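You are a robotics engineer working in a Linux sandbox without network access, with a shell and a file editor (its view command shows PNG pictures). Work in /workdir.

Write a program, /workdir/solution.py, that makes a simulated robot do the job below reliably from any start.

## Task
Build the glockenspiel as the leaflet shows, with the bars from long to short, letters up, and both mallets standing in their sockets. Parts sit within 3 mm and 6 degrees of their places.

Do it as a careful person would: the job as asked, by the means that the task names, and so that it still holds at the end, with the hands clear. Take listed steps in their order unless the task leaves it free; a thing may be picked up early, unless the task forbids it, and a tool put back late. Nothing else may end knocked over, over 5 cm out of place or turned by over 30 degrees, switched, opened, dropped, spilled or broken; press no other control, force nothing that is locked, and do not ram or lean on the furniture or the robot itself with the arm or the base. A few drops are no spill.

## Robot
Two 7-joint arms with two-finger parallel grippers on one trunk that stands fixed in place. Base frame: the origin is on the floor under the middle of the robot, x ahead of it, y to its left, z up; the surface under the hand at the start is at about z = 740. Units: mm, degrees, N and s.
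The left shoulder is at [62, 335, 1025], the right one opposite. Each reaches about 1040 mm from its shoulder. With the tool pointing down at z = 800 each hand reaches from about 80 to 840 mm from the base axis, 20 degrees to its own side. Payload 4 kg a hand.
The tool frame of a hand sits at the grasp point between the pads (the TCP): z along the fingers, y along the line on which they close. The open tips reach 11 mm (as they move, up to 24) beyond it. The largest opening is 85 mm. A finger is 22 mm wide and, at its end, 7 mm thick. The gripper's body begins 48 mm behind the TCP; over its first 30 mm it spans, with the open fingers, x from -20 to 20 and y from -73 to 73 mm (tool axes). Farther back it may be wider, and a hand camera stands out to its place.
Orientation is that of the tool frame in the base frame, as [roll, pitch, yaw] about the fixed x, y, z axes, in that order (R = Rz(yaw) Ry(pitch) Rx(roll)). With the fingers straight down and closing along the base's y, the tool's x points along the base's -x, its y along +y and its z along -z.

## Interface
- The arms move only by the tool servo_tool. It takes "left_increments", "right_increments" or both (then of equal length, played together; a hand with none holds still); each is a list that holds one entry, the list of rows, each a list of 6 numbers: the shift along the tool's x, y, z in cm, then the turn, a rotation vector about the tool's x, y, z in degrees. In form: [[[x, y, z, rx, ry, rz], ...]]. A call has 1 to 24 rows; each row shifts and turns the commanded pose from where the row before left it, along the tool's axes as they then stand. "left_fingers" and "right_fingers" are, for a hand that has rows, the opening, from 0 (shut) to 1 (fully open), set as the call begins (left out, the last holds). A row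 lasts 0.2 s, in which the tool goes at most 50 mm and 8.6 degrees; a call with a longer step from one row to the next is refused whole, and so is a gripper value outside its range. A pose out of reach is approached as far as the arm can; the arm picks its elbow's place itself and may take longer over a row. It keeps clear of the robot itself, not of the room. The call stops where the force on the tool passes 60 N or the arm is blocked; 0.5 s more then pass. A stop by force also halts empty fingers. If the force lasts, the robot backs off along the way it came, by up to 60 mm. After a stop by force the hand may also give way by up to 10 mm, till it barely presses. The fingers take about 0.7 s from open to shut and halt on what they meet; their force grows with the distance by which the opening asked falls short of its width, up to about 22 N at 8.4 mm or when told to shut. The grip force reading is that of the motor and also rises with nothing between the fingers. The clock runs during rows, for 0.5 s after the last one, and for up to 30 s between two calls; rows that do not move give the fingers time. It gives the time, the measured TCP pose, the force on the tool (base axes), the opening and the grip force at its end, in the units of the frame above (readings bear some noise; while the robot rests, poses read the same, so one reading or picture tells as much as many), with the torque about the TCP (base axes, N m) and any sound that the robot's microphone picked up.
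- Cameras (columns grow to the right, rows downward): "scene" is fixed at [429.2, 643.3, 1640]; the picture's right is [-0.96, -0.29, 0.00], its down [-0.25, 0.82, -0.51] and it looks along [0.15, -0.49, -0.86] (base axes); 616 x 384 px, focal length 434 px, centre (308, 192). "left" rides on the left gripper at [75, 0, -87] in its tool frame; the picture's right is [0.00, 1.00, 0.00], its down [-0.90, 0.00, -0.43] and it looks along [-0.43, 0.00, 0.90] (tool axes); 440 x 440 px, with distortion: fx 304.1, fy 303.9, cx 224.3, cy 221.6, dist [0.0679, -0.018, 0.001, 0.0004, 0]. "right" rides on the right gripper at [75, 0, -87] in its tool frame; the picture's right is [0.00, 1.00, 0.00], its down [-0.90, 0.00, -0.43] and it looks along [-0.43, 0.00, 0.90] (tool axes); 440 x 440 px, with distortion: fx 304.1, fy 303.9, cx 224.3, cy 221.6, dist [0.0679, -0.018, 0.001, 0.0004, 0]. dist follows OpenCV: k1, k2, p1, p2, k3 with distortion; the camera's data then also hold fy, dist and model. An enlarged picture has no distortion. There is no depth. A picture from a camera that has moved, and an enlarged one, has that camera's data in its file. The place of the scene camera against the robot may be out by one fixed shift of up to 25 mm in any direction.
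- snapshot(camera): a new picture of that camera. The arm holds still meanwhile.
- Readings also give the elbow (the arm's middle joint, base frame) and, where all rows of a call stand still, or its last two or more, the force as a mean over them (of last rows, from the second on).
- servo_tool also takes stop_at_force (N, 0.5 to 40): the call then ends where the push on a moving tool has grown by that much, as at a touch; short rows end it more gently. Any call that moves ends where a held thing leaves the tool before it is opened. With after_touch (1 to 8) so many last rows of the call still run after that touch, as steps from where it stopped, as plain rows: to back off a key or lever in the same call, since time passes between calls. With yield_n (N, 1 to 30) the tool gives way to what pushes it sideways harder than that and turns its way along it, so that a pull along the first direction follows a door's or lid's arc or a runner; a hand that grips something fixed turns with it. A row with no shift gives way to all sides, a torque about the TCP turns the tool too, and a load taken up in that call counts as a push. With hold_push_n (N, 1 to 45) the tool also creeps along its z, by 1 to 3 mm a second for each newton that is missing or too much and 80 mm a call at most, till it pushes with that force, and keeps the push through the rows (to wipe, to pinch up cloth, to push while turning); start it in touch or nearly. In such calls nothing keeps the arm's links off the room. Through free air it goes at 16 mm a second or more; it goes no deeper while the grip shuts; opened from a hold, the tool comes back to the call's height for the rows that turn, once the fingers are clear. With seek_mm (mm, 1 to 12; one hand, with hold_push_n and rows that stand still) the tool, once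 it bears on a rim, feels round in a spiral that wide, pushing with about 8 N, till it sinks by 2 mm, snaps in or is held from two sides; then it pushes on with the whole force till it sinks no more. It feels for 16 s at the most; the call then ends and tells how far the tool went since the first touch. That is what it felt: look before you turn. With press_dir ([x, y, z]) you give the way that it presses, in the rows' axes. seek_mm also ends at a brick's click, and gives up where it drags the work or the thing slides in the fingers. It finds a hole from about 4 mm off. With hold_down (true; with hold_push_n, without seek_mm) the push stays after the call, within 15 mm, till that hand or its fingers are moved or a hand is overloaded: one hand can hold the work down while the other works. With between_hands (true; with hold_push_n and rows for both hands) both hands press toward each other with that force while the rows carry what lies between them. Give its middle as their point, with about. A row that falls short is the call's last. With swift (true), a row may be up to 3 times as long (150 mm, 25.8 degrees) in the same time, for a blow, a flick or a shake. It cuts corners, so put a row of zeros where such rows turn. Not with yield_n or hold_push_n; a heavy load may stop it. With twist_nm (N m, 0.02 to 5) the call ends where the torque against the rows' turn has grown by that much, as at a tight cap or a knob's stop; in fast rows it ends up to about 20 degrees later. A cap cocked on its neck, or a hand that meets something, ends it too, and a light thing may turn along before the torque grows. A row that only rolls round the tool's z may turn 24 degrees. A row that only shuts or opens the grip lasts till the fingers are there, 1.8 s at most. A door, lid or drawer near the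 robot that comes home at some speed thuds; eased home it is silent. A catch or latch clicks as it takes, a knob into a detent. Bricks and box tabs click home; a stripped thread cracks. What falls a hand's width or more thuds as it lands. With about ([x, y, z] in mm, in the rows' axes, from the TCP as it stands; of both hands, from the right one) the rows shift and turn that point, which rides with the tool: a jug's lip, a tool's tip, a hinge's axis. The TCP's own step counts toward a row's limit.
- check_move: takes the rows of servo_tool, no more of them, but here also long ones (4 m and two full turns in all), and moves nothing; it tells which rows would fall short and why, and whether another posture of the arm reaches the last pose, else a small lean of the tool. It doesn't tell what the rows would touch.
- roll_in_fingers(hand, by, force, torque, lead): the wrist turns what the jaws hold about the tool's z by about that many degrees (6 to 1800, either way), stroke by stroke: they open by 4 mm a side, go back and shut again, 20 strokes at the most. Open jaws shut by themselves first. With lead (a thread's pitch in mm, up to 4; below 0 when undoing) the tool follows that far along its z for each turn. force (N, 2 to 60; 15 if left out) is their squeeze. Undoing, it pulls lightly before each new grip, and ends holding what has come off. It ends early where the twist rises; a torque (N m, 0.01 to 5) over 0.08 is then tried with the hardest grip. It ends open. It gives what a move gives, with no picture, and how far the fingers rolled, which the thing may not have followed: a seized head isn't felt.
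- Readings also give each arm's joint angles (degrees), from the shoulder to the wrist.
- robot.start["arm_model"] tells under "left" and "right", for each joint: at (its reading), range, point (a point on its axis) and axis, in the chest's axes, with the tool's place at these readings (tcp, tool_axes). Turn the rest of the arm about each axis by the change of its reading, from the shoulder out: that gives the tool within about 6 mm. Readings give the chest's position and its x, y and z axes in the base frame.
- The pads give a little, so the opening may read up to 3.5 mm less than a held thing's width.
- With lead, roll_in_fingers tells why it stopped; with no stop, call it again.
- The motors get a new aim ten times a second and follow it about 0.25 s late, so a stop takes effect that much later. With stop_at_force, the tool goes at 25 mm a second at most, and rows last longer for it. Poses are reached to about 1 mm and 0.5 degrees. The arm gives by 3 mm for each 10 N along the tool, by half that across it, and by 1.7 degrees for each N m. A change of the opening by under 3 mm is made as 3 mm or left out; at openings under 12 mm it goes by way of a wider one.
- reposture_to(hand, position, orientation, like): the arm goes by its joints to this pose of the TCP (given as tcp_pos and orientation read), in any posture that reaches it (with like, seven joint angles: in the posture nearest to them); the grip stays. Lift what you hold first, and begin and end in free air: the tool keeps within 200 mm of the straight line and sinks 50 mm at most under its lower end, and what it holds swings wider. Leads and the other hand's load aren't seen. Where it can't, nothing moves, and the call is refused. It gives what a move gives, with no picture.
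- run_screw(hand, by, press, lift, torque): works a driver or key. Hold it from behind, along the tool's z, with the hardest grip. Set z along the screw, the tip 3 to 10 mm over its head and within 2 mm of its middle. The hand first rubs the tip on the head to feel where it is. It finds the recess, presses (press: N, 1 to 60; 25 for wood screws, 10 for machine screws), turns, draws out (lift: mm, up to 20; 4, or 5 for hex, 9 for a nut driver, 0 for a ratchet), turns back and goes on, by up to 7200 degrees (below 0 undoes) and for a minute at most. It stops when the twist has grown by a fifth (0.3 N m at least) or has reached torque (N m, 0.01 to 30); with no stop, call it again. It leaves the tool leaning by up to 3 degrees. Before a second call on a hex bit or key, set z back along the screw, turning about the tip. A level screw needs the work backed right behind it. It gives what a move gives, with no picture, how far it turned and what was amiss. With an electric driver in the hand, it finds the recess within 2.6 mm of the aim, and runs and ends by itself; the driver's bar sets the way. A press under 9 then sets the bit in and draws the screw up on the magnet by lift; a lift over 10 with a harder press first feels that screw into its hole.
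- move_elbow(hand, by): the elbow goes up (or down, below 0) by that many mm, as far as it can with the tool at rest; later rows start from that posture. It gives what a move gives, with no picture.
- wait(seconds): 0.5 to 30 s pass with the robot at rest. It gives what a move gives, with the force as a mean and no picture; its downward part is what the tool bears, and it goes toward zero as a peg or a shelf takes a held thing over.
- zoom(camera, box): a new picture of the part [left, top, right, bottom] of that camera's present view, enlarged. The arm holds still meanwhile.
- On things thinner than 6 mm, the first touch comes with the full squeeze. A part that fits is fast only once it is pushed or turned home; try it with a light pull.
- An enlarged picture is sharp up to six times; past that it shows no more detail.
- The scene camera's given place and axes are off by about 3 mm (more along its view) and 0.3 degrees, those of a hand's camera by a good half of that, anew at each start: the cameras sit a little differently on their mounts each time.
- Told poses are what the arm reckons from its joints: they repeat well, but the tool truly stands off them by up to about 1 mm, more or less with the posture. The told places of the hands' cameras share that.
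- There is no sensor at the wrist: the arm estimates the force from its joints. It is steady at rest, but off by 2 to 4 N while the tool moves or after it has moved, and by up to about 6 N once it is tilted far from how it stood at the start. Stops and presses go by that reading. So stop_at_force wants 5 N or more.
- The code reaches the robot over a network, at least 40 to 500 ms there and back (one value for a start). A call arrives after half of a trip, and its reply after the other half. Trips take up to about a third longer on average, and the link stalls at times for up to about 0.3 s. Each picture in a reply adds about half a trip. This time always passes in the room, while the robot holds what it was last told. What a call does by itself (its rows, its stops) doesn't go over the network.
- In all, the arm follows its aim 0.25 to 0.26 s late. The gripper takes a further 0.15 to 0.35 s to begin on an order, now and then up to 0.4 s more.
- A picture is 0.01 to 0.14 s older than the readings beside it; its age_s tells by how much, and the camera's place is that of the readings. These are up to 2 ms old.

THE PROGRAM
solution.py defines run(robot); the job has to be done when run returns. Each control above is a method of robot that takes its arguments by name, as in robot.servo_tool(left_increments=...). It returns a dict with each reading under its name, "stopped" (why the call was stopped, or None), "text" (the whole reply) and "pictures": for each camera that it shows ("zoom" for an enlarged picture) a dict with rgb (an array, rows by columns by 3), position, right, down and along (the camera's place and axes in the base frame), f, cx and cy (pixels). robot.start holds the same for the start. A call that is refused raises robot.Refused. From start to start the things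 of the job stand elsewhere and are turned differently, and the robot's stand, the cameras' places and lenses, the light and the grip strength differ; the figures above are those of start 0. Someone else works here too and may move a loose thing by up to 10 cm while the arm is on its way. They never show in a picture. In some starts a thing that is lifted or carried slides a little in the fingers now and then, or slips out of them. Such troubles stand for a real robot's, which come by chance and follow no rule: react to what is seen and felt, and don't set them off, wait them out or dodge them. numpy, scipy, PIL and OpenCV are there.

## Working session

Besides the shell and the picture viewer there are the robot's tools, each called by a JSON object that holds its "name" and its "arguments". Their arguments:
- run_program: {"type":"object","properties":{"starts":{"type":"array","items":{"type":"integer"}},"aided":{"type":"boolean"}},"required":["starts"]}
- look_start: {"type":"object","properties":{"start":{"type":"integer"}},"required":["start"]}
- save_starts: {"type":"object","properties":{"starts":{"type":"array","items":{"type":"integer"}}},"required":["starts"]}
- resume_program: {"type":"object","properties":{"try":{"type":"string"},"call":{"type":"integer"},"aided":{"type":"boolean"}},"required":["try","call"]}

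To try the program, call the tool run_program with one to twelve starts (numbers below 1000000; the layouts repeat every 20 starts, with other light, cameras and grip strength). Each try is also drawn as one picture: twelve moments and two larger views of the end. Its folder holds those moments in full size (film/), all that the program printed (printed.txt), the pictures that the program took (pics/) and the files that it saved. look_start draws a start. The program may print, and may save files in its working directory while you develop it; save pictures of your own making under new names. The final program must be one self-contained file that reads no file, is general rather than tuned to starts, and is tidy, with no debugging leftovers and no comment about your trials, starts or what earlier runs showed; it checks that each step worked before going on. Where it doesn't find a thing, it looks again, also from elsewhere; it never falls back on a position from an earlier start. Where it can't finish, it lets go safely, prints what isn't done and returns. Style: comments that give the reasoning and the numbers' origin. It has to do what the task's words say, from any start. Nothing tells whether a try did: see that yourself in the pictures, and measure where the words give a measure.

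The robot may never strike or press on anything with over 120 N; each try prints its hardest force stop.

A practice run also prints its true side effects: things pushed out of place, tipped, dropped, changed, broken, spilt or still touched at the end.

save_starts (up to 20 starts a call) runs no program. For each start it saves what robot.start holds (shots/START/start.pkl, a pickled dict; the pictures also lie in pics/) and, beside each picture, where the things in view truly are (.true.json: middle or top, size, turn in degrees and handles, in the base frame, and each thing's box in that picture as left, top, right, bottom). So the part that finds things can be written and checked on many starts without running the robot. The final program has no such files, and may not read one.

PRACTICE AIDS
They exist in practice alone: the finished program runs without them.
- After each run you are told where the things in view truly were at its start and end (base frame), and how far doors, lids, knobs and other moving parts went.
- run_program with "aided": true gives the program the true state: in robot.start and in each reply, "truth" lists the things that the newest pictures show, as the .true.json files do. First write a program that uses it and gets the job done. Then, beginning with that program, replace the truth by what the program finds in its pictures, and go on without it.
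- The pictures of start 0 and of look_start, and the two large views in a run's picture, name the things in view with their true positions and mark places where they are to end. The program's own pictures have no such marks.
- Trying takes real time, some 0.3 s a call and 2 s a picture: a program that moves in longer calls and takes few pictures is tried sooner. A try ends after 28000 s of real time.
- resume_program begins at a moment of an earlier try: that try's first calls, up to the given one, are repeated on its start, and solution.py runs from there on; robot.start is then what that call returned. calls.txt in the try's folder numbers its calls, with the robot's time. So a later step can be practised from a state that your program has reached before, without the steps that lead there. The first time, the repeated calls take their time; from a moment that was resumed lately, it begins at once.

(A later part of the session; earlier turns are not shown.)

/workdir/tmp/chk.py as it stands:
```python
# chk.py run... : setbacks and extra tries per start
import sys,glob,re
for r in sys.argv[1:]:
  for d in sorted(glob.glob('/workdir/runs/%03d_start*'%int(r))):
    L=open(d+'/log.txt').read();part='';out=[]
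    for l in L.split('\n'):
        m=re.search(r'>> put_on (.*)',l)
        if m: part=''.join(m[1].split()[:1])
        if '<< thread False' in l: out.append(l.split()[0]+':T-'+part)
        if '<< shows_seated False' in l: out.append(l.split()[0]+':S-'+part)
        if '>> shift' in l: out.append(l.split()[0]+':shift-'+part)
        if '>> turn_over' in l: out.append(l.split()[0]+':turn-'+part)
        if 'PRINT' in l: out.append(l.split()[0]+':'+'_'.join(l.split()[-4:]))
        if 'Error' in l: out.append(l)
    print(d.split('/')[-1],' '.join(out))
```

```bash
cd /workdir && python3 tmp/chk.py 41; cat tmp/ev.sh tmp/sm.sh; ls; wc -l src/*
```

```text
041_start76 735:The_glockenspiel_is_built.
041_start77 591:The_glockenspiel_is_built.
041_start78 637:T-mallet 756:The_glockenspiel_is_built.
041_start79 167:shift-130 223:out_of_the_fingers 234:shift-130 257:out_of_the_fingers 280:turn-130 290:130_mm_red_bar 301:shift-130 339:turn-130 355:out_in_the_fingers 376:turn-130 394:out_in_the_fingers 415:turn-130 432:out_in_the_fingers 453:turn-130 471:out_in_the_fingers 492:turn-130 509:out_in_the_fingers 530:turn-130 547:out_in_the_fingers 567:turn-130 585:out_in_the_fingers 608:turn-130 626:out_in_the_fingers 649:turn-130 666:out_in_the_fingers 688:turn-130 705:out_of_the_fingers 716:shift-130 758:turn-130 821:shift-130 850:green_bar,_mallet,_mallet
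041_start80 658:The_glockenspiel_is_built.
041_start81 157:T-pin 179:S-pin 180:S-pin 186:S-pin 186:does_not_sit_right 216:shift-pin 724:The_glockenspiel_is_built.
041_start82 643:The_glockenspiel_is_built.
041_start83 99:T-pin 763:The_glockenspiel_is_built.
041_start84 250:out_of_the_fingers 263:shift-120 277:120_mm_yellow_bar 290:shift-120 318:turn-120 589:out_of_the_fingers 750:out_of_the_fingers 768:shift-80 877:fingers_missed_the_mallet 890:shift-mallet 918:out_of_the_fingers 932:shift-mallet 1075:The_glockenspiel_is_built.
041_start85 719:The_glockenspiel_is_built.
#!/bin/bash
# ev.sh run start t0 t1 : events only
d=/workdir/runs/$(printf %03d $1)_start$2; awk -v a=${3:-0} -v b=${4:-99999} '$1+0>=a && $1+0<=b' $d/log.txt | grep -E 'PRINT|DROP|TRUTH|hunt|>> (put_on|shift|turn_over|lay_down|drag)|inspect .*q=|Error|File|  plan' | awk '{k=$2 $3; if ($2=="fit" && k==p) next; p=k; print}' | sed 's/ moved.*//; s/  */ /g' | cut -c1-${5:-190}
#!/bin/bash
# sm.sh run start from to width: compact log of one start
d=/workdir/runs/$(printf %03d $1)_start$2; awk -v a=${3:-0} -v b=${4:-99999} '$1+0>=a && $1+0<=b' $d/log.txt | grep -v -e ' locate ' -e '>> see_load' -e STATE | cut -c1-${5:-200}
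__pycache__
build.sh
pics
runs
shots
solution.py
src
start0
tmp
   337 src/1_parts.py
   365 src/2_vision.py
   226 src/3_arm.py
   798 src/4_build.py
   173 src/debug.py
  1899 total
```

```bash
cd /workdir && cat src/4_build.py | sed -n 1,420p
```

```text
# ---------------------------------------------------------------- building

TRAVEL = TABLE + 115        # TCP height at which finger tips and loads clear the tallest pins by 30 mm
# A hand keeps this far ahead of the trunk's axis, and goes no farther than this to its own side,
# where furniture may stand, or to the other, where the other hand is parked.
TRUNK, ROOM, ACROSS = 160.0, 640.0, 340.0


def grasp(flip, lean, depth, along=0.0):
    """A tool pose in a part's axes.  The hand leans towards its camera by `lean`, and the lowest corner of
    its 22 mm wide finger tips lies `depth` under the part's origin."""
    sine = np.sin(np.radians(lean))
    tips = pose(along - 10 * sine, 0, 11 * abs(sine) - depth, pitch=lean)
    return pose(yaw=flip) @ tips @ pose(z=finger_reach(15)) @ DOWN


def lifted(tool, height):
    return raised(tool, max(0, height - tool[2, 3]))


def upright(tool):
    return pose(*tool[:3, 3], yaw=heading(tool)) @ DOWN


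def forward(tool, distance):
    """The tool, shifted level towards its camera's side."""
    return pose(*distance * pose(yaw=heading(tool))[:3, 0]) @ tool


def threading(entry, circling):
    """A part's poses from 2.5 mm over `entry`, where it meets its pins or socket, to 4.5 mm under that.
    The chamfers catch about 1.2 mm; circling on the way down widens that."""
    radius, steps = (.8, 19) if circling else (0, 7)
    return [pose(*radius * np.sin(np.pi * t) * pose(yaw=1080 * t)[:2, 0], 2.5 - 7 * t) @ entry
            for t in np.linspace(0, 1, steps)]


def swung(at, end, rise, aside=0.0):
    """A rail's pose, turned about the hole at one end so that the other end goes up and aside."""
    hole = Rail.holes[end]
    return at @ pose(*hole, *np.degrees(np.array([aside, rise]) / (2 * hole[0]))) @ pose(*-hole)


class Builder:
    def __init__(self, robot):
        self.arms = [Arm(robot, side) for side in ('left', 'right')]
        self.frame, self.frame_at = Frame(), None
        self.sights = [arm.picture(robot.start['pictures'][arm.side]) for arm in self.arms]  # wide views, newest first
        self.back = 0.0         # the farthest x at which a part was seen; the leaflet stands behind that
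        self.active = None      # the arm at work; the other one is parked
        self.last_seen = None   # where the part at hand was last known to be
        self.rest = None        # its pose, if it is known to lie well: flat, free and at a known height
        self.refuted = []       # where a close look did not find it
        self.hindrances = 0     # how often the fingers have failed to get round it where it lies
        self.taken_at = None    # the tool's pose when it last picked a part up
        self.homes = []         # the places on the ribs where it and earlier parts of its kind lay at first
        self.standing = []      # the seats at which a mallet has been let go

    # ------------------------------------------------------------ getting about

    def crowding(self, arm, tool):
        """Cost of coming near what is round the work.  The leaflet leans back by 25 degrees and is 280 mm tall."""
        balls, radii = apply(tool, Arm.BULK[:, :3]), Arm.BULK[:, 3]
        ahead, outwards, heights = balls[:, 0], balls[:, 1] * np.sign(arm.shoulder[1]), balls[:, 2] - TABLE
        into_leaflet = (ahead + radii - self.back - .45 * heights)[heights - radii < 280].max(initial=0)
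        clear = ((heights - radii > MAT + RIBS) & (ahead - radii > TRUNK)
                 & (outwards + radii < ROOM) & (outwards - radii > -ACROSS)).all()
        return into_leaflet / 10 if clear and into_leaflet < 30 else np.inf

    def cost(self, arm, *tools):
        return sum(arm.strain(tool) + self.crowding(arm, tool) for tool in tools)

    def safe_height(self, arm):
        """TCP height at which finger tips and load clear the pins.  A mallet's tip hangs 85 mm lower."""
        return TRAVEL + 85 * (arm.load is not None and isinstance(arm.load[0], Mallet))

    def overhead(self, arm, tool):
        """The tool, lifted to clear the standing mallets too; upright if the wrist cannot lean so far up there."""
        high = lifted(tool, self.safe_height(arm) + 125)
        return high if np.isfinite(arm.strain(high)) else upright(high)

    def near_mallets(self, arm, tool):
        """Whether the hand or its load would come within 25 mm of a standing mallet's axis."""
        balls = [*Arm.BULK, (0, 0, 0, 25 + arm.opening / 3)]
        if arm.load:
            balls += [(*apply(arm.load[1], point), HEAD_RADIUS) for point in np.linspace(Mallet.tip, Mallet.head, 8)]
        balls = np.array(balls)
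        for seat in self.standing:
            x, y, z = (apply(tool, balls[:, :3]) - apply(self.frame_at @ seat, Mallet.head)).T
            if (np.linalg.norm([x, y, np.maximum(z, 0)], axis=0) < balls[:, 3] + 25).any():
                return True
        return False

    def travel(self, arm, goal, opening=None):
        """Straight up, across and straight down.  No higher than needed, in case the load should slip."""
        start, end = (lifted(tool, self.safe_height(arm)) for tool in (arm.aim, goal))
        detour = [self.overhead(arm, start), self.overhead(arm, end)]
        if not any(self.near_mallets(arm, tool) for tool in arm.way(start, end, 15, arm.last_joint)[0]):
            detour = [upright(tool) for tool in detour]     # turning while it leans, the wrist may pass its dead centre
            if arm.passable([start, end]) or not arm.passable([start, *detour, end]):
                detour = []
        arm.move(start, *detour, end, goal, opening=opening)

    def park(self, arm):
        """An arm that does not get to its parking place smoothly takes a new posture."""
        with tolerated():
            if arm.bent_back:
                arm.move(self.overhead(arm, arm.aim))
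            else:
                self.travel(arm, arm.parking @ pose(yaw=-arm.bearing(arm.parking) - np.clip(arm.last_joint, -60, 60)))
            if not arm.bent_back:
                return
        with tolerated():
            arm.reposture(arm.parking)

    def use(self, arm):
        """Only one arm works at a time."""
        if self.active not in (None, arm):
            self.park(self.active)
        self.active = arm
        if arm.bent_back and not arm.load:
            self.park(arm)

    # ------------------------------------------------------------ finding things

    def survey(self, x, y, turn=0, count=1, arms=None):
        """New wide views with (x, y) in the part of the picture that the fingers leave free, if possible along the
        heading `turn` or against it.  A second one is taken 100 mm to the side of the first, to give depth."""
        options = []
        for arm in arms or [arm for arm in self.arms if arm.load] or self.arms:
            for yaw, lean, side in product(range(0, 360, 30), (0, -15, -25), (100, -100)):
                tool = pose(x, y, TABLE + 20, yaw, lean) @ DOWN @ pose(*(-380 * unit((-.2, 0, 1)) - Arm.CAMERA))
                tools = [tool, tool @ pose(y=side)][:count]
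                cost = (self.cost(arm, *tools) + abs(wrap(2 * (yaw - turn))) / 60 + abs(wrap(yaw)) / 180 - lean / 25
                        + (arm is not self.active))
                options.append((cost, arm, tools))
        cost, arm, tools = min(options, key=lambda option: option[0])
        if np.isinf(cost):
            return []
        self.use(arm)
        pictures = []
        for tool in tools:
            try:
                self.travel(arm, tool, opening=None if arm.load else 85)
            except FellShort:       # the view from where the hand got to is of use as well
                pass
            pictures.append(arm.look())
        self.sights[:0] = pictures
        return pictures

    def spot(self, groups, shapes, near=None):
        """The best match in these single pictures or pairs, as (shape, pose).  What has been taken away since, or
        put on the frame, is left out; from a wrong height or some pins farther on it would still match."""
        best = 0, None
        for pictures in filter(None, groups):
            picture = pictures[0]
            for shape in shapes:
                taken = picture.stale + [self.frame_at @ seat for part, seat in self.frame.fitted
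                                         if shape.name.endswith(part.name)]
                matches = locate(picture, shape) if len(pictures) == 1 else hunt(pictures, shape)
                for score, at in sorted(matches, key=lambda match: -match[0]):
                    apart = [np.abs(offset(levelled(other), picture.slid(at, other[2, 3]))) for other in taken]
                    known = any(x < (200 if shape.pinned else 30) and y < 9 for x, y, *_ in apart)
                    refuted = sum(np.linalg.norm((at - other)[:3, 3]) < 15 for other in self.refuted)
                    if score < .55 or refuted > 2 or known:
                        continue
                    taken.append(at)
                    # Of two things alike, the upright one comes first; but after a mishap, the one that it befell.
                    fallen = isinstance(shape, FallenRail)
                    if near is None:
                        score -= .4 * fallen
                    else:
                        score += .3 * fallen - min(np.linalg.norm((at - near)[:2, 3]) / 400, .5)
                    if score > best[0]:
                        turned = isinstance(shape, Bar) and letter_side(picture, shape, at) < 0
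                        best = score, (shape, at @ pose(yaw=180 * turned))
            if best[0] > .8:
                break
        return best[1]

    def find(self, shapes, near=None):
        """Goes through the wide views at hand, then takes new ones: round the place where the thing
        was last known to be, and all over the table, from two sides."""
        places = [(x, y) for y in (-300, 0, 330) for x in (480, 640, 330)]
        if near is None:
            if found := self.spot([[picture] for picture in self.sights], shapes):
                return found
            places.sort(key=lambda place: np.hypot(place[0] - 560, place[1] / 4))
            views = []
        else:
            places.sort(key=lambda place: np.linalg.norm(place - near[:2, 3]))
            # Two views tell the height best if they lie across the part; but a rail is too long to be seen along it.
            views = [(*near[:2, 3], heading(near) + turn + 90 * shapes[0].pinned) for turn in (0, 90)]
        count = 1 if shapes[0] is self.frame else 2     # a part may have fallen on something
        singles = []
        for view in views + [(*place, turn) for turn in (0, 90) for place in places]:
            pictures = self.survey(*view, count)
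            singles += [[picture] for picture in pictures]
            if found := self.spot([pictures], shapes, near):
                shape, at = found
                if shape.pinned:        # only a view from its side shows both ends, and so which pin is which
                    return self.spot([self.survey(*at[:2, 3], heading(at) + 90, count)], [shape], at) or found
                return found
        if found := self.spot(singles, shapes, near):       # glare may have washed it out in one view of each pair
            return found
        raise Missing(f'the {shapes[0].name} is not to be seen')

    def find_frame(self):
        _, self.frame_at = self.find([self.frame], self.frame_at)
        self.note_extent(self.frame, self.frame_at)

    def gauge(self, arm):
        """The frame surely stands on the table.  As far as it seems not to, the camera sits off its told place."""
        for picture in self.survey(*self.frame_at[:2, 3], arms=[arm]):
            if self.see_frame(picture, [], doubt=6):
                too_high = self.frame_at[2, 3] - TABLE
                arm.lower_camera(picture, too_high)
                self.frame_at = raised(self.frame_at, -too_high)

    def note_extent(self, shape, at):
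        for middle, half in shape.solids_at(at):
            self.back = max(self.back, middle[0, 3] + np.abs(middle[0, :3]) @ half)

    def see_load(self, arm, picture):
        """Measures how the part sits in the fingers, and gives its pose."""
        part, held = arm.load
        at, quality = fit_held(picture, part, arm.tool @ held)
        if quality < .4:        # a like colour behind it can take away half of its outline
            raise Setback(f'the {part.name} is not to be made out in the fingers')
        arm.load = part, np.linalg.inv(arm.tool) @ at
        return at

    def see_frame(self, picture, solids, doubt=2):
        """Measures the frame in this picture.  Tells whether it still stands about where it stood.
        doubt: how far off the table it may seem to stand."""
        start = raised(self.frame_at, TABLE - self.frame_at[2, 3])
        solids = [(middle, half + 1.5) for middle, half in solids]      # edges right beside a part are blurred by it
        at, quality = refine(picture, self.frame, start, (8, 8, 0, 0, 0, 1.5), (3, 3, doubt, 0, 0, 1), solids)
        if quality > .55:       # some pins farther on, up to half of its outline still matches
            self.frame_at = at
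        return quality > .55

    # ------------------------------------------------------------ choosing a grasp

    def depth(self, part):
        """Under a bar that is not known to lie on the ribs, there is less room for the finger tips."""
        return 3 if isinstance(part, Bar) and self.rest is None else part.depth

    def grasps(self, part):
        """The grasps that suit a part, each with a cost: a leaning hand reaches farther but holds less well."""
        if isinstance(part, FallenRail):    # round the middle pin, 5 mm clear of the felt, and down to a touch
            return [(grasp(90, lean, 3, 8 + 5 + 11 + lean / 6), abs(lean - 10) / 10) for lean in (20, 10, 0)]
        return [(grasp(flip, lean, self.depth(part)), abs(lean) / (6 if isinstance(part, Rail) else 10) + (lean > 0))
                for flip in part.flips for lean in (0, -10, -20, -28, -35, 10, 20)]

    def roomiest(self, arm, part, at, hold):
        """Shifts a grasp along a part that lies badly.  Bare table beside it is best, then a raised end, then
        the middle.  Once the fingers have been hindered, the next best place is taken."""
        def cost(place):
            return (self.cost(arm, squared(at) @ place @ hold) - 10 * self.sights[0].has_room(at @ place)
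                    - (at @ place)[2, 3] + abs(place[0, 3]) / 20)
        return sorted((pose(side * part.leeway) for side in (0, 1, -1)), key=cost)[self.hindrances % 3] @ hold

    def seating_grasps(self, part):
        if isinstance(part, Mallet):        # leaning towards the head, the hand still slopes down once it is upright
            return [(grasp(0, lean, part.depth), abs(lean - 25) / 10) for lean in (25, 15, 5)]
        return self.grasps(part)

    def placing(self, arm, part, seat, hold):
        """The easiest of the turns with which a part, held like this, goes onto its seat, as (cost, turn)."""
        if isinstance(part, Mallet):
            turns = [(0, pose(roll=angle)) for angle in range(0, 360, 15)]
        elif isinstance(part, Rail):
            turns = [(0, pose(yaw=angle)) for angle in (0, 180)]
        else:       # each degree of roll gains 5 mm of reach; at 7 the holes still have half their play
            turns = [(abs(angle) / 2, pose(roll=angle)) for angle in (0, 4, -4, 7, -7)]
        options = [(np.inf, None)]
        for cost, turn in turns:
            tool = self.frame_at @ seat @ turn @ hold
            # A mallet that already stands has to be ahead of the fingers or beside them.
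            others = [self.frame_at @ other for other in self.standing if other is not seat]
            if all((other - tool)[:2, 3] @ unit(tool[:2, 2]) > 5 for other in others):
                options.append((cost + self.cost(arm, tool, self.outlook(part, tool)), turn))
        return min(options, key=lambda option: option[0])

    def hover(self, part, tool):
        """Where the hand, on its way to a grasp, sees the whole part."""
        if isinstance(part, Bar):
            return raised(tool, 65)
        if isinstance(part, Rail):
            return forward(raised(tool, 150), 30)
        tool = upright(tool)        # leaning towards its camera, it would look past it
        return forward(raised(tool, 100), 5) if isinstance(part, Mallet) else forward(raised(tool, 170), -40)

    def outlook(self, part, tool):
        """Where the hand, on its way to a seat, sees it past the fingers and the load."""
        if isinstance(part, Mallet):
            return forward(raised(tool, 70), -90) @ pose(y=30, pitch=-20)
        if isinstance(part, Rail):      # over the trough, with one end of the frame in view
            towards_middle = -(np.linalg.inv(self.frame_at) @ tool)[1, 3] * self.frame_at[:3, 1]
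            return pose(*towards_middle) @ forward(raised(tool, 110), 50)
        return forward(raised(tool, 38), -30)

    def laying(self, arm, hold, places):
        """The easiest of these places to lay a part down at, as (cost, place).  The first ones are preferred."""
        options = [(self.cost(arm, place @ hold) + rank / 10, place) for rank, place in enumerate(places)]
        return min(options, key=lambda option: option[0], default=(np.inf, None))

    def plan(self, part, at, grasps, then):
        """The arm and the grasp that take the part from `at` most easily, or None if there are none.
        then(arm, grasp) is the cost of what follows."""
        best, choice = np.inf, None
        for arm, (hold, cost) in product(self.arms, grasps):
            cost += self.cost(arm, at @ hold, self.hover(part, at @ hold)) + .5 * (arm is not self.active)
            if cost < best and (cost := cost + then(arm, hold)) < best:
                best, choice = cost, (arm, hold)
        return choice

    # ------------------------------------------------------------ taking a part

    def inspect(self, arm, part, at, hold):
        """Looks from just above whether the part still lies there.  Gives its exact pose, and the picture."""
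        self.use(arm)
        for sight in self.sights:
            sight.stale.append(at)
        opening = part.width + (9 if isinstance(part, FallenRail) else 14)
        self.travel(arm, self.hover(part, squared(at) @ hold), opening)
        picture = arm.look()
        lies_well = self.rest is not None
        tilt = 0 if lies_well else 8
        seen, quality = refine(picture, part, at, (9, 9, 0, 0, 0, 3), (4, 4, 4, tilt, tilt, 2))
        # What lies among other things has a less clean outline, but two wide views have already agreed on it.
        if quality < (.7 if lies_well else .4 if np.linalg.norm((seen - at)[:3, 3]) < 5 else .55):
            self.refuted.append(at)
            raise Setback(f'the {part.name} no longer lies where it was seen')
        too_high = seen[2, 3] - at[2, 3]
        if lies_well and isinstance(part, Mallet):      # too slim to show its distance well
            seen, _ = fit(picture, part, raised(seen, -too_high), (4, 4, 0, 0, 0, 2))
        elif lies_well and abs(too_high) < 3.5:         # half a rib's height; less is the camera's error
            arm.lower_camera(picture, too_high)
            seen = raised(seen, -too_high)
        return seen, picture

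    def seize(self, arm, part, at, hold):
        """Comes in square to the part, by feel, and shuts the fingers on it."""
        start, slow, goal = (at @ pose(z=height) @ hold for height in (32, 10, 0))
        arm.move(start)
        if not arm.feel(slow, 4):
            arm.feel(goal, 1.5)
        short = (arm.tool - goal)[:3, 3] @ at[:3, 2]
        if short > 9:
            raise Hindered(f'something is in the way of the fingers at the {part.name}')
        if short > 2:       # the tips stand on something, and go out by a millimetre as they shut
            arm.move(pose(*(short + 1.5) * at[:3, 2]) @ goal)
        arm.grip(0)
        if abs(arm.opening - part.width) > 1.5:     # a pin is 2.2 mm thinner than a mallet
            raise Hindered(f'the fingers missed the {part.name}')
        # The flat pads have centred and squared the part.
        off = offset(np.eye(4), np.linalg.inv(arm.tool) @ goal)
        arm.load = part, nudge(off * (1, 0, 1, 0, 1, 0)) @ np.linalg.inv(hold)

    def lift(self, arm):
        """Lifts the held part and tells whether it came free.  A rail that sticks on the dowels takes the
        frame along; it is then set down again and pressed home."""
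        start, (part, held) = arm.aim, arm.load
        arm.move(raised(start, 45))
        if not isinstance(part, Rail) or np.linalg.norm((arm.tool @ held - self.frame_at)[:2, 3]) > 110:
            return True
        picture, solids = arm.look(), part.solids_at(arm.tool @ held)
        standing = align(picture, self.frame, self.frame_at, (0, 8, 4, 0, 0, 1.5), solids)
        if edge_scores(picture, self.frame, standing, solids)[0] > .5:      # its ends may be out of view, so no fit
            return True
        arm.feel(raised(start, -25), 1.2, 12)
        return False

    def pick(self, arm, part, at, hold):
        self.seize(arm, part, squared(at), hold)
        self.taken_at, self.hindrances = arm.aim, 0
        if not self.lift(arm):
            self.release(arm)
            raise Setback(f'the {part.name} sticks on the frame')

    def check_hold(self, arm):
        """Measures a part that has just been lifted.  What the camera sees off centre is its own error."""
        self.see_load(arm, arm.look())
        part, held = arm.load
        if not isinstance(part, Mallet):
            arm.mount[1] -= held[1, 3]
            arm.load = part, pose(y=-held[1, 3]) @ held

    def release(self, arm):
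        """Opens just enough and draws the fingers back along their own line."""
        part, arm.load = arm.load[0], None
        arm.grip(part.width + 10)
        arm.move(arm.aim @ pose(z=-55 if isinstance(part, Mallet) else -25))

    # ------------------------------------------------------------ putting right what lies badly

    def free_spots(self, part):
        """A few poses on bare table, with room for the fingers, near to where both arms reach best."""
        room = np.array([(x, y, 0) for x in np.arange(*(part.ends[:, 0] + (-10, 14)), 4) for y in range(-40, 41, 4)
                         if abs(y) < 18 or abs(x) < 45])
        pictures = self.survey(self.frame_at[0, 3] - 40, 0) + self.survey(self.frame_at[0, 3] + 80, 0)
        free = []
        for x, y, yaw in sorted(product(range(340, 700, 15), range(-210, 211, 15), range(-90, 90, 15)),
                                key=lambda spot: np.hypot(spot[0] - 440, spot[1]) + abs(spot[2]) / 3):
            points = apply(pose(x, y, TABLE, yaw), room)
            bare = sum(picture.sample(picture.bare, points[None]) for picture in pictures)
            if np.min(bare) > .5 and points[:, 0].max() < self.back:        # the leaflet is white too
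                free += [pose(x, y, TABLE + part.rests[1], yaw + turn, part.slope) for turn in (0, 180)]
            if len(free) >= 16:
                break
        return free

    def rib_places(self):
        return [home @ pose(yaw=turn) for home in self.homes for turn in (0, 180)]

    def lay_down(self, arm, places):
        """Lays the held part down, by feel, at the easiest of these places.  Tells whether one was in reach."""
        part, held = arm.load
```

```bash
cd /workdir && cat src/4_build.py | sed -n 420,800p
```

```text
        part, held = arm.load
        hold = part.landing @ np.linalg.inv(held)
        cost, place = self.laying(arm, hold, places)
        if np.isinf(cost):
            return False
        self.travel(arm, raised(place @ hold, 32))
        if not arm.feel(raised(place @ hold, 8), 4):
            arm.feel(raised(place @ hold, -1.5), 1.2)
        arm.check_load()
        self.rest = self.last_seen = place
        self.release(arm)
        return True

    def put_back(self, arm):
        """Lets go of the held part, by feel, where it was taken."""
        self.travel(arm, raised(self.taken_at, 45))
        arm.feel(self.taken_at, 2)
        self.rest, self.last_seen = None, arm.tool
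        self.release(arm)

    def set_aside(self, arm, first=()):
        """Frees the hand: at one of the given places or on the ribs, else on the table, else where it took the part."""
        if not (self.lay_down(arm, [*first, *self.rib_places()]) or self.lay_down(arm, self.free_spots(arm.load[0]))):
            self.put_back(arm)

    def shift(self, part, at, ribs_first):
        """Moves a part to where it can be taken well: to the ribs, which give the fingers a deep hold, or to a
        free spot on the table.  Tells whether an arm could reach both the part and such a place."""
        shape = RailByPin() if isinstance(part, Rail) else part
        for on_ribs in (ribs_first, not ribs_first):
            places = self.rib_places() if on_ribs else self.free_spots(part)
            if choice := self.plan(shape, squared(at), self.grasps(shape),
                                   lambda arm, hold: self.laying(arm, shape.landing @ hold, places)[0]):
                arm, hold = choice
                at, _ = self.inspect(arm, shape, at, hold)
                self.pick(arm, shape, at, self.roomiest(arm, shape, at, hold))
                if not self.lay_down(arm, places):
                    self.put_back(arm)
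                return True
        return False

    def ways_out(self, bar, at):
        """Shifts that may give the fingers room beside a bar: 18 mm to either side, the freer one first.  But between
        two ribs there is never enough, so a bar along them first goes lengthwise, till 35 mm are over bare table."""
        picture = self.sights[0]
        aside = sorted((side * 18 * levelled(at)[:3, 1] for side in (1, -1)),
                       key=lambda way: -picture.room(pose(*way) @ at))
        ribs = 90 + np.angle(sum(np.exp(2j * np.radians(heading(home))) for home in self.homes), deg=True) / 2
        if abs(wrap(2 * (heading(at) - ribs))) < 50:
            course, vivid = pose(*at[:3, 3], ribs), picture.likeness('vivid')
            for distance, side in product(range(10, 250, 5), (1, -1)):
                way = list(product(side * (bar.length / 2 + np.arange(8, distance + 12, 4)), (-8, 0, 8), [RIBS / 2]))
                if (picture.has_room(course @ pose(side * (bar.length / 2 + distance - 30)))
                        and picture.sample(vivid, apply(course, [way])).max() < .5):
                    return [side * distance * course[:3, 0], *aside]
        return aside

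    def drag(self, bar, at):
        """Slides a bar, with the shut fingers on its top.  Each time another of the ways is taken."""
        ways = self.ways_out(bar, at)
        way = ways[self.hindrances // 3 % len(ways)]
        self.hindrances += 1
        if choice := self.plan(bar, at, [(grasp(flip, 0, -BAR_THICK), 0) for flip in (0, 180)],
                               lambda arm, hold: self.cost(arm, pose(*way) @ levelled(at) @ hold)):
            arm, hold = choice
            top = levelled(self.inspect(arm, bar, at, hold)[0]) @ hold
            arm.move(raised(top, 30), raised(top, 12), opening=0)
            arm.feel(raised(top, -10), 1.2)
            pressed = raised(arm.aim, -3)       # the arm gives by that much under 10 N
            arm.follow([pressed, *arm.way(pressed, pose(*way) @ pressed, 4, arm.last_joint)[0]], 20)
            self.last_seen = pose(*way) @ at
            arm.move(raised(arm.aim, 30))

    def turn_over(self, bar, at):
        """A bar that lies on its face goes from hand to hand: one takes it near an end and lets it hang, and the
        other takes it from the front and lays it down.  Tells whether one of the arms could reach it for that."""
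        near_end = [(grasp(flip, 0, self.depth(bar), -31), 0) for flip in (0, 180)]     # leaves 9 mm between the hands
        choice = self.plan(bar, at, near_end, lambda arm, hold: 0)
        if not choice:
            return False
        giver, hold = choice
        taker, = (arm for arm in self.arms if arm is not giver)
        self.pick(giver, bar, self.inspect(giver, bar, at, hold)[0], hold)
        self.check_hold(giver)
        self.travel(giver, raised(giver.parking, 60))
        # Both hands lie 5 degrees short of level, cameras down.  This posture keeps the elbows up, off the furniture.
        posture, hold = (0, 45, 0, 115, -85, 90, 0), grasp(0, -10, bar.depth)
        try:
            giver.reposture(pose(460, 0, TABLE + 260, yaw=90 * np.sign(giver.shoulder[1]), pitch=85) @ DOWN, posture)
            front = giver.tool @ giver.load[1] @ pose(z=BAR_THICK, roll=180)
            front = front @ pose(yaw=180 * (front[2, 0] > 0))
            taker.move(raised(taker.parking, 60))
            taker.reposture(front @ pose(z=140) @ hold, posture)
            taker.move(front @ pose(z=65) @ hold, opening=bar.width + 14)
            picture = taker.look()
            fits = [refine(picture, Bar(bar.index, backlit), front, (6, 6, 0, 0, 0, 3), (4, 4, 4, 0, 1, 1))
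                    for backlit in (False, True)]
            front, quality = max(fits, key=lambda found: found[1])
            if quality < .5:
                raise Setback(f'the {bar.name} does not show to the other hand')
            self.seize(taker, bar, front, hold)
            self.active = taker
            self.release(giver)
        finally:
            idle = giver if self.active is taker else taker
            idle.move(idle.aim @ pose(z=-70), opening=bar.width + 14)
            for arm in (idle, self.active):
                arm.reposture(raised(arm.parking, 60))
        self.set_aside(taker)
        return True

    # ------------------------------------------------------------ fetching it

    def take(self, part, seat, at):
        """Takes a part that lies flat, in a grasp that also suits its seat.  Tells whether it is in hand."""
        for _ in range(2):      # the close look may show the letter the other way round
            choice = self.plan(part, at, self.seating_grasps(part),
                               lambda arm, hold: self.placing(arm, part, seat, hold)[0])
            if not choice:
                break
            arm, hold = choice
            at, picture = self.inspect(arm, part, at, hold)
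            side = letter_side(picture, part, at) if isinstance(part, Bar) else 1
            if side > 0:
                self.pick(arm, part, at, hold)
                self.check_hold(arm)
                return True
            if side == 0:
                if self.turn_over(part, at):
                    return False
                break
            at = at @ pose(yaw=180)
        if not self.shift(part, at, ribs_first=False):      # no arm reaches both the part and its seat
            raise Setback(f'the {part.name} is out of reach')
        return False

    def fetch(self, part, seat, attempt):
        """Finds the part and takes it.  Tells whether it is in hand: one that lies badly is first laid down better."""
        shape, at = part, self.rest
        if at is None:      # it has not just been laid down
            shape, at = self.find([part, FallenRail()] if isinstance(part, Rail) else [part], self.last_seen)
            if attempt:     # after a mishap, something else may lie at a home
                itself = [(middle, half + 6) for middle, half in shape.solids_at(at)]
                self.homes = [home for home in self.homes if not self.sights[0].shows_clutter(part, home, itself)]
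        self.note_extent(shape, at)
        self.last_seen = at
        if self.hindrances % 3 == 2 and isinstance(part, Bar):      # two grasps have failed
            self.drag(part, at)
            return False
        flat = shape is part and not aslant(at)
        if attempt == 0 and flat and abs(at[2, 3] - TABLE - part.rests[0]) < RIBS / 2:
            self.rest = raised(levelled(at), TABLE + part.rests[0] - at[2, 3])
            self.homes.insert(0, self.rest)
        # The tries vary, so that none is stuck with what hindered the last: only every other one trusts a part
        # that seems to lie well enough, and the later ones lay it on the table rather than on the ribs.
        direct, ribs_first = flat and attempt % 2 and not self.hindrances, attempt < 6 + self.hindrances
        known = [self.rest] if self.rest is not None else self.homes if direct else []
        self.rest = next((place for place in known if flat and np.linalg.norm((at - place)[:3, 3]) < 15), None)
        if self.rest is not None:       # height and slope are known better than they are seen
            at = pose(*at[:2, 3], yaw=heading(at) - heading(self.rest)) @ pose(*-self.rest[:2, 3]) @ self.rest
        elif not (direct and isinstance(part, Bar)) and self.shift(shape, at, ribs_first):
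            return False
        elif not flat:
            raise Setback(f'the {part.name} cannot be moved to a free spot')
        return self.take(part, seat, at)

    # ------------------------------------------------------------ putting it on

    def exact_seat(self, picture, part, seat, solids):
        """A bar goes by the pins themselves, as each rail has a third of a millimetre of play on its dowels."""
        if not isinstance(part, Bar):
            return self.frame_at @ seat
        pins, solids = [], solids + self.frame.solids_at(self.frame_at)
        for rail, place in self.frame.fitted[:2]:
            at, _ = fit(picture, rail, self.frame_at @ place, (.3, .3, .05, 0, 0, .06), solids)
            pins.append(apply(at, (Rail.pins[part.index], 0, FELT_TOP)))
        x, y, _ = pins[0] - pins[1]
        return pose(*np.mean(pins, 0), yaw=np.degrees(np.arctan2(y, x)))

    def swing_on(self, arm, level):
        """The wrist's play alone puts a rail's far end off by more than its chamfer catches.  So with one end on
        its dowel, the other is lowered while it swings to and fro.  As the rail swivels in the fingers under
        2 N, an end may stay up.  Then the hand sinks on, and bears on it once the other end is down."""
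        end, hold = 0, np.linalg.inv(arm.load[1])
        for stage, aside in enumerate((3, 4.5, 6)):
            way = [swung(raised(level, -3.5 * max(t - 1, 0)), end, 6.5 * max(1 - t, 0), aside * np.sin(6 * np.pi * t))
                   for t in stage + np.linspace(0, 1, 24)]
            stopped = arm.follow([at @ hold for at in way], 12)
            arm.check_load()
            heights = apply(self.see_load(arm, arm.look()), Rail.holes)[:, 2]
            if stopped or np.ptp(heights) < 4:      # an end on top of its dowel is 9 mm higher than the other
                return
            end = heights.argmin()

    def thread(self, arm, goal, attempt):
        """Lowers the held part over its pins or into its socket.  Tells whether it got far enough down."""
        part, held = arm.load
        hold, is_rail = np.linalg.inv(held), isinstance(part, Rail)
        # Heights over the seat: where the part meets its pins or socket, where it is sent, and where it has to get.
        if isinstance(part, Mallet):
            points, entry, end, needed = part.tip[None], SOCKET_DEPTH, -6, 8
        elif is_rail:       # a rail that is let go before it is down may jam aslant
            points, entry, end, needed = part.holes, DOWEL_TOP - WALL_TOP, -3.5, 3
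        else:               # the bars lie 4.5 mm apart, so the finger on the last one's side has to stay over its top
            corners = apply(hold, [(x, y, finger_reach(BAR_WIDTH)) for x in (-11, 11) for y in (-17, 17)])
            under = TABLE + part.seat[2, 3] - apply(goal, corners[corners[:, 1] > 0])[:, 2].min()
            points, entry, end = part.holes, PIN_TOP - FELT_TOP, max(under, 2) + BAR_THICK + .5
            needed = max(entry - 3, end + 2)
        way = threading(raised(goal, entry), circling=is_rail or attempt > 0)
        tools = [(swung(at, 0, 6.5) if is_rail else at) @ hold for at in way]
        arm.move(*([raised(tools[0], 28)] if arm.aim[2, 3] > tools[0][2, 3] + 15 else []), raised(tools[0], 7))
        trim = arm.creep(tools[0], apply(held, points[:1] if is_rail else points))
        if not arm.follow([trim @ tool for tool in tools[1:]], 9):
            if is_rail:
                self.swing_on(arm, trim @ way[-1])
            arm.feel(trim @ raised(goal, end) @ np.linalg.inv(arm.load[1]), 1.2, 9)
        arm.check_load()
        at = arm.tool @ held if isinstance(part, Mallet) else self.see_load(arm, arm.look())
        error = apply(at, points) - apply(goal, points)
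        down = (error[:, 2] < needed).all() and np.linalg.norm(error[:, :2], axis=1).max() < 3
        if not down and not isinstance(part, Mallet):       # pulled up aslant, it would wedge and lift the frame
            arm.move(raised(goal, entry + 2) @ np.linalg.inv(arm.load[1]))
        return down

    def see_foot(self, arm, picture, goal):
        """Where a mallet that is meant to stand at `goal` ends on its socket's top, or None; and whether that is
        in the hole, whose chamfer has a radius of 4.3 mm."""
        hole = apply(goal, Mallet.tip + (SOCKET_DEPTH, 0, 0))
        foot = shaft_end(arm.look(around=picture.project(hole)), pose(*hole, yaw=heading(arm.tool)))
        return foot, foot is not None and np.linalg.norm(foot - hole) < 4.3

    def plant(self, arm, goal, attempt):
        """Threads a mallet.  If it stops short, its foot and its head tell how it truly sits in the fingers."""
        for _ in range(3):
            down = self.thread(arm, goal, attempt)
            picture = arm.look()
            foot, in_hole = self.see_foot(arm, picture, goal)
            if down or foot is None:        # beside the socket it would go down just as far
                return down and in_hole
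            part, held = arm.load
            head = held_head(picture, arm.tool @ held)
            _, aside, under = apply(np.linalg.inv(head), foot) / np.linalg.norm(foot - head[:3, 3])
            at = head @ pose(yaw=-np.degrees(aside), pitch=np.degrees(under)) @ pose(*-part.head)
            arm.load = part, np.linalg.inv(arm.tool) @ at
            arm.move(raised(arm.aim, 12))       # at 3 degrees it jams about so deep
        return False

    def insert(self, arm, part, seat, attempt):
        """Carries the part to its seat and threads it on.  Tells whether it went on; if not, it is still held."""
        hold = np.linalg.inv(arm.load[1])
        cost, turn = self.placing(arm, part, seat, hold)
        if np.isinf(cost):
            raise Setback(f'the {part.name} cannot be put on as it is held')
        self.travel(arm, self.outlook(part, self.frame_at @ seat @ turn @ hold))
        picture = arm.look()
        solids = part.solids_at(self.see_load(arm, picture))
        if not self.see_frame(picture, solids):
            self.find_frame()
            return False
        goal = self.exact_seat(picture, part, seat, solids) @ turn
        down = self.plant(arm, goal, attempt) if isinstance(part, Mallet) else self.thread(arm, goal, attempt)
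        if down or not self.lift(arm):
            return True
        if abs((arm.load[1] @ hold)[2, 0]) > np.sin(np.radians(5)):
            raise Setback(f'the {part.name} has swivelled in the fingers')
        return False

    def shows_seated(self, arm, part, seat):
        """Whether frame and part, each measured in a new picture, belong together."""
        picture = arm.look()
        # Putting the part on may have nudged the frame, and with it what the part hides, by 2 mm.
        if not self.see_frame(picture, [(middle, half + 2) for middle, half in part.solids_at(self.frame_at @ seat)]):
            return False
        wanted = self.frame_at @ seat
        if isinstance(part, Mallet):
            return self.see_foot(arm, picture, wanted)[1]
        at, quality = fit(picture, part, wanted, (2, 2, 2, 2, 2, 1), self.frame.solids_at(self.frame_at))
        errors = np.linalg.norm(apply(at, part.holes) - apply(wanted, part.holes), axis=1)
        return quality > .55 and (errors < 4.5).all()       # a part that has missed its pins is 15 mm high or 5 aside

    def seated(self, arm, part, seat):
        """Lets go and tells whether the part stays on its seat.  A no is checked from another side, and once
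        more in case the frame has moved."""
        view, self.last_seen = np.linalg.inv(self.frame_at) @ self.outlook(part, arm.aim), self.frame_at @ seat
        if isinstance(part, Mallet):
            self.standing.append(seat)
        with tolerated():
            self.release(arm)
            for tool in (view, raised(view, 30) @ pose(y=20)):
                arm.move(self.frame_at @ tool, opening=60)
                if self.shows_seated(arm, part, seat):
                    return True
        self.find_frame()
        self.use(arm)
        self.travel(arm, self.frame_at @ view)
        return self.shows_seated(arm, part, seat)

    def put_on(self, part, seat):
        """Tells whether the part got onto its seat."""
        self.last_seen, self.rest, self.refuted, self.hindrances = None, None, [], 0
        if not any(type(other) is type(part) for other, _ in self.frame.fitted):
            self.homes = []
        searches = 0
        for attempt in range(18):
            try:
                if self.active and self.active.load:
                    raise Setback(f'the {part.name} is still in hand')
                if not self.fetch(part, seat, attempt):
                    continue
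                if not any(self.insert(self.active, part, seat, k) for k in range(4)):
                    raise Setback(f'the {part.name} does not go on')
                if not self.seated(self.active, part, seat):
                    raise Setback(f'the {part.name} does not sit right')
                self.frame.fitted.append((part, seat))
                return True
            except Setback as setback:
                self.clear_up(setback)
                self.hindrances += isinstance(setback, Hindered)
                searches += isinstance(setback, Missing)
                if searches == 2:
                    break
        return False

    def clear_up(self, setback):
        """After a setback: lays back what is still held, and looks whether the frame has moved."""
        print(setback)
        arm = self.active
        if arm is None:
            return
        rest, self.rest = self.rest, None
        try:
            if arm.load:
                self.set_aside(arm, [] if rest is None else [rest])
            elif arm.opening < 25:      # shut on nothing, or on something unforeseen: look for the part round here
                self.last_seen = arm.tool
                arm.grip(arm.opening + 10)
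            if found := self.spot([[picture] for picture in self.survey(*self.frame_at[:2, 3])], [self.frame]):
                self.frame_at = found[1]
        except Setback as another:
            print(another)
            self.park(arm)

    def withdraw(self):
        """Lets go of what is still held, and takes the hand away."""
        if self.active.load:
            with tolerated():
                self.put_back(self.active)
        self.park(self.active)

    def build(self):
        for arm in self.arms:
            self.park(arm)
        for picture, shape in product(self.sights, (Rail(), Bar(0), Bar(4), Bar(6))):     # the rails and the back row
            for _, at in locate(picture, shape, 2):
                self.note_extent(shape, at)
        try:
            self.find_frame()
        except Setback as setback:
            print(f'Nothing is built: {setback}')
            return
        for arm in self.arms:
            self.gauge(arm)
        # The mallets lie on the right.  The socket that is farther from there comes first, to stay out of the way.
        sockets = sorted((pose(x, y, SOCKET_TOP - SOCKET_DEPTH - Mallet.tip[0], pitch=-90) for x, y in SOCKETS),
                         key=lambda seat: -np.linalg.norm((self.frame_at @ seat)[:2, 3] - (400, -400)))
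        steps = ([(Rail(), seat) for seat in Rail.seats] + [(Bar(k), Bar(k).seat) for k in range(11)]
                 + [(Mallet(), seat) for seat in sockets])
        for part, seat in steps[len(self.frame.fitted):]:
            if not self.put_on(part, seat):
                break
        left = [part.name for part, _ in steps[len(self.frame.fitted):]]
        print('Not put on: ' + ', '.join(left) if left else 'The glockenspiel is built.')


def run(robot):
    builder = Builder(robot)
    builder.build()
    if builder.active:
        builder.withdraw()
```

```bash
cd /workdir && tmp/ev.sh 41 79 100 400 200
```

```text
 132 fit 9 inspect pin rail q=0.82 [594.7 -325.2 753.6|0.0 0.0 5.0]
 167 >> put_on 130 mm red bar 
 167 plan None None
 167 >> shift 130 mm red bar 
 178 plan spots 16 [445.0 -150.0 740.0|0.0 0.0 0.0]
 178 plan left [0.0 0.0 19.6|180.0 0.0 0.0]
 185 fit 17 inspect 130 mm red bar q=0.95 [649.4 218.7 756.6|0.0 -0.0 1.2]
 193 >> lay_down left 
 204 plan right [0.0 0.0 19.6|180.0 0.0 0.0]
 212 fit 18 inspect 130 mm red bar q=1.00 [446.7 -151.1 740.3|-0.0 0.0 0.7]
 223 PRINT the 130 mm red bar slipped out of the fingers
 234 hunt [21, 22] 130 mm red bar 1.00 [542.1 -125.7 736.0|0.0 0.0 123.5] 0.40 [511.3 -49.1 780.9|43.5 2.1 146.9] 0.45 [627.9 -124.3 784.1|47.5 0.5 146.9]
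 234 >> shift 130 mm red bar 
 234 plan left [0.0 0.0 21.1|180.0 0.0 0.0]
 246 fit 23 inspect 130 mm red bar q=1.00 [542.4 -123.6 738.7|0.6 0.9 -56.7]
 254 >> lay_down left 
 257 PRINT the 130 mm red bar slipped out of the fingers
 268 hunt [25, 26] 130 mm red bar 1.00 [589.5 25.0 736.6|0.0 0.0 149.9] 0.59 [490.1 162.2 763.7|11.9 -25.2 -12.5] 0.36 [538.1 1.6 781.2|-47.5 -1.7 153.5] 0.34 [514.5 -42.5 780.2|-44.8 -3.2 146.6]
 268 plan right [0.0 0.0 21.1|180.0 0.0 180.0]
 280 fit 27 inspect 130 mm red bar q=1.00 [590.8 21.1 740.1|0.2 -0.3 150.3]
 280 >> turn_over 130 mm red bar 
 280 plan right [-31.0 0.0 21.1|180.0 0.0 0.0]
 287 fit 28 inspect 130 mm red bar q=0.98 [588.6 20.8 739.7|0.6 0.3 150.2]
 290 PRINT something is in the way of the fingers at the 130 mm red bar
 301 hunt [30, 31] 130 mm red bar 1.00 [591.1 21.2 736.9|0.0 0.0 150.3] 0.39 [540.0 -2.3 788.1|-57.4 -1.3 153.9] 0.41 [515.7 -45.7 788.6|-56.6 1.5 147.4]
 301 >> shift 130 mm red bar 
 301 plan left [0.0 0.0 21.1|180.0 0.0 180.0]
 313 fit 32 inspect 130 mm red bar q=1.00 [589.4 24.1 738.9|-0.5 -0.3 150.1]
 322 >> lay_down left 
 331 plan right [8.1 -0.0 21.5|180.0 -35.0 180.0]
 339 fit 33 inspect 130 mm red bar q=1.00 [655.9 213.3 755.7|-0.0 -0.0 -179.0]
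 339 >> turn_over 130 mm red bar 
 339 plan left [31.0 -0.0 19.6|180.0 0.0 180.0]
 346 fit 34 inspect 130 mm red bar q=1.00 [653.3 215.0 753.9|-0.0 0.0 -179.1]
 355 PRINT the 130 mm red bar is not to be made out in the fingers
 355 >> lay_down left 
 366 plan right [8.1 -0.0 21.5|180.0 -35.0 180.0]
 376 fit 37 inspect 130 mm red bar q=1.00 [655.7 214.0 754.4|0.0 0.0 -178.9]
 376 >> turn_over 130 mm red bar 
 376 plan left [31.0 -0.0 19.6|180.0 0.0 180.0]
 385 fit 38 inspect 130 mm red bar q=0.97 [652.8 216.0 754.1|-0.0 0.0 -179.1]
 394 PRINT the 130 mm red bar is not to be made out in the fingers
 394 >> lay_down left 
```

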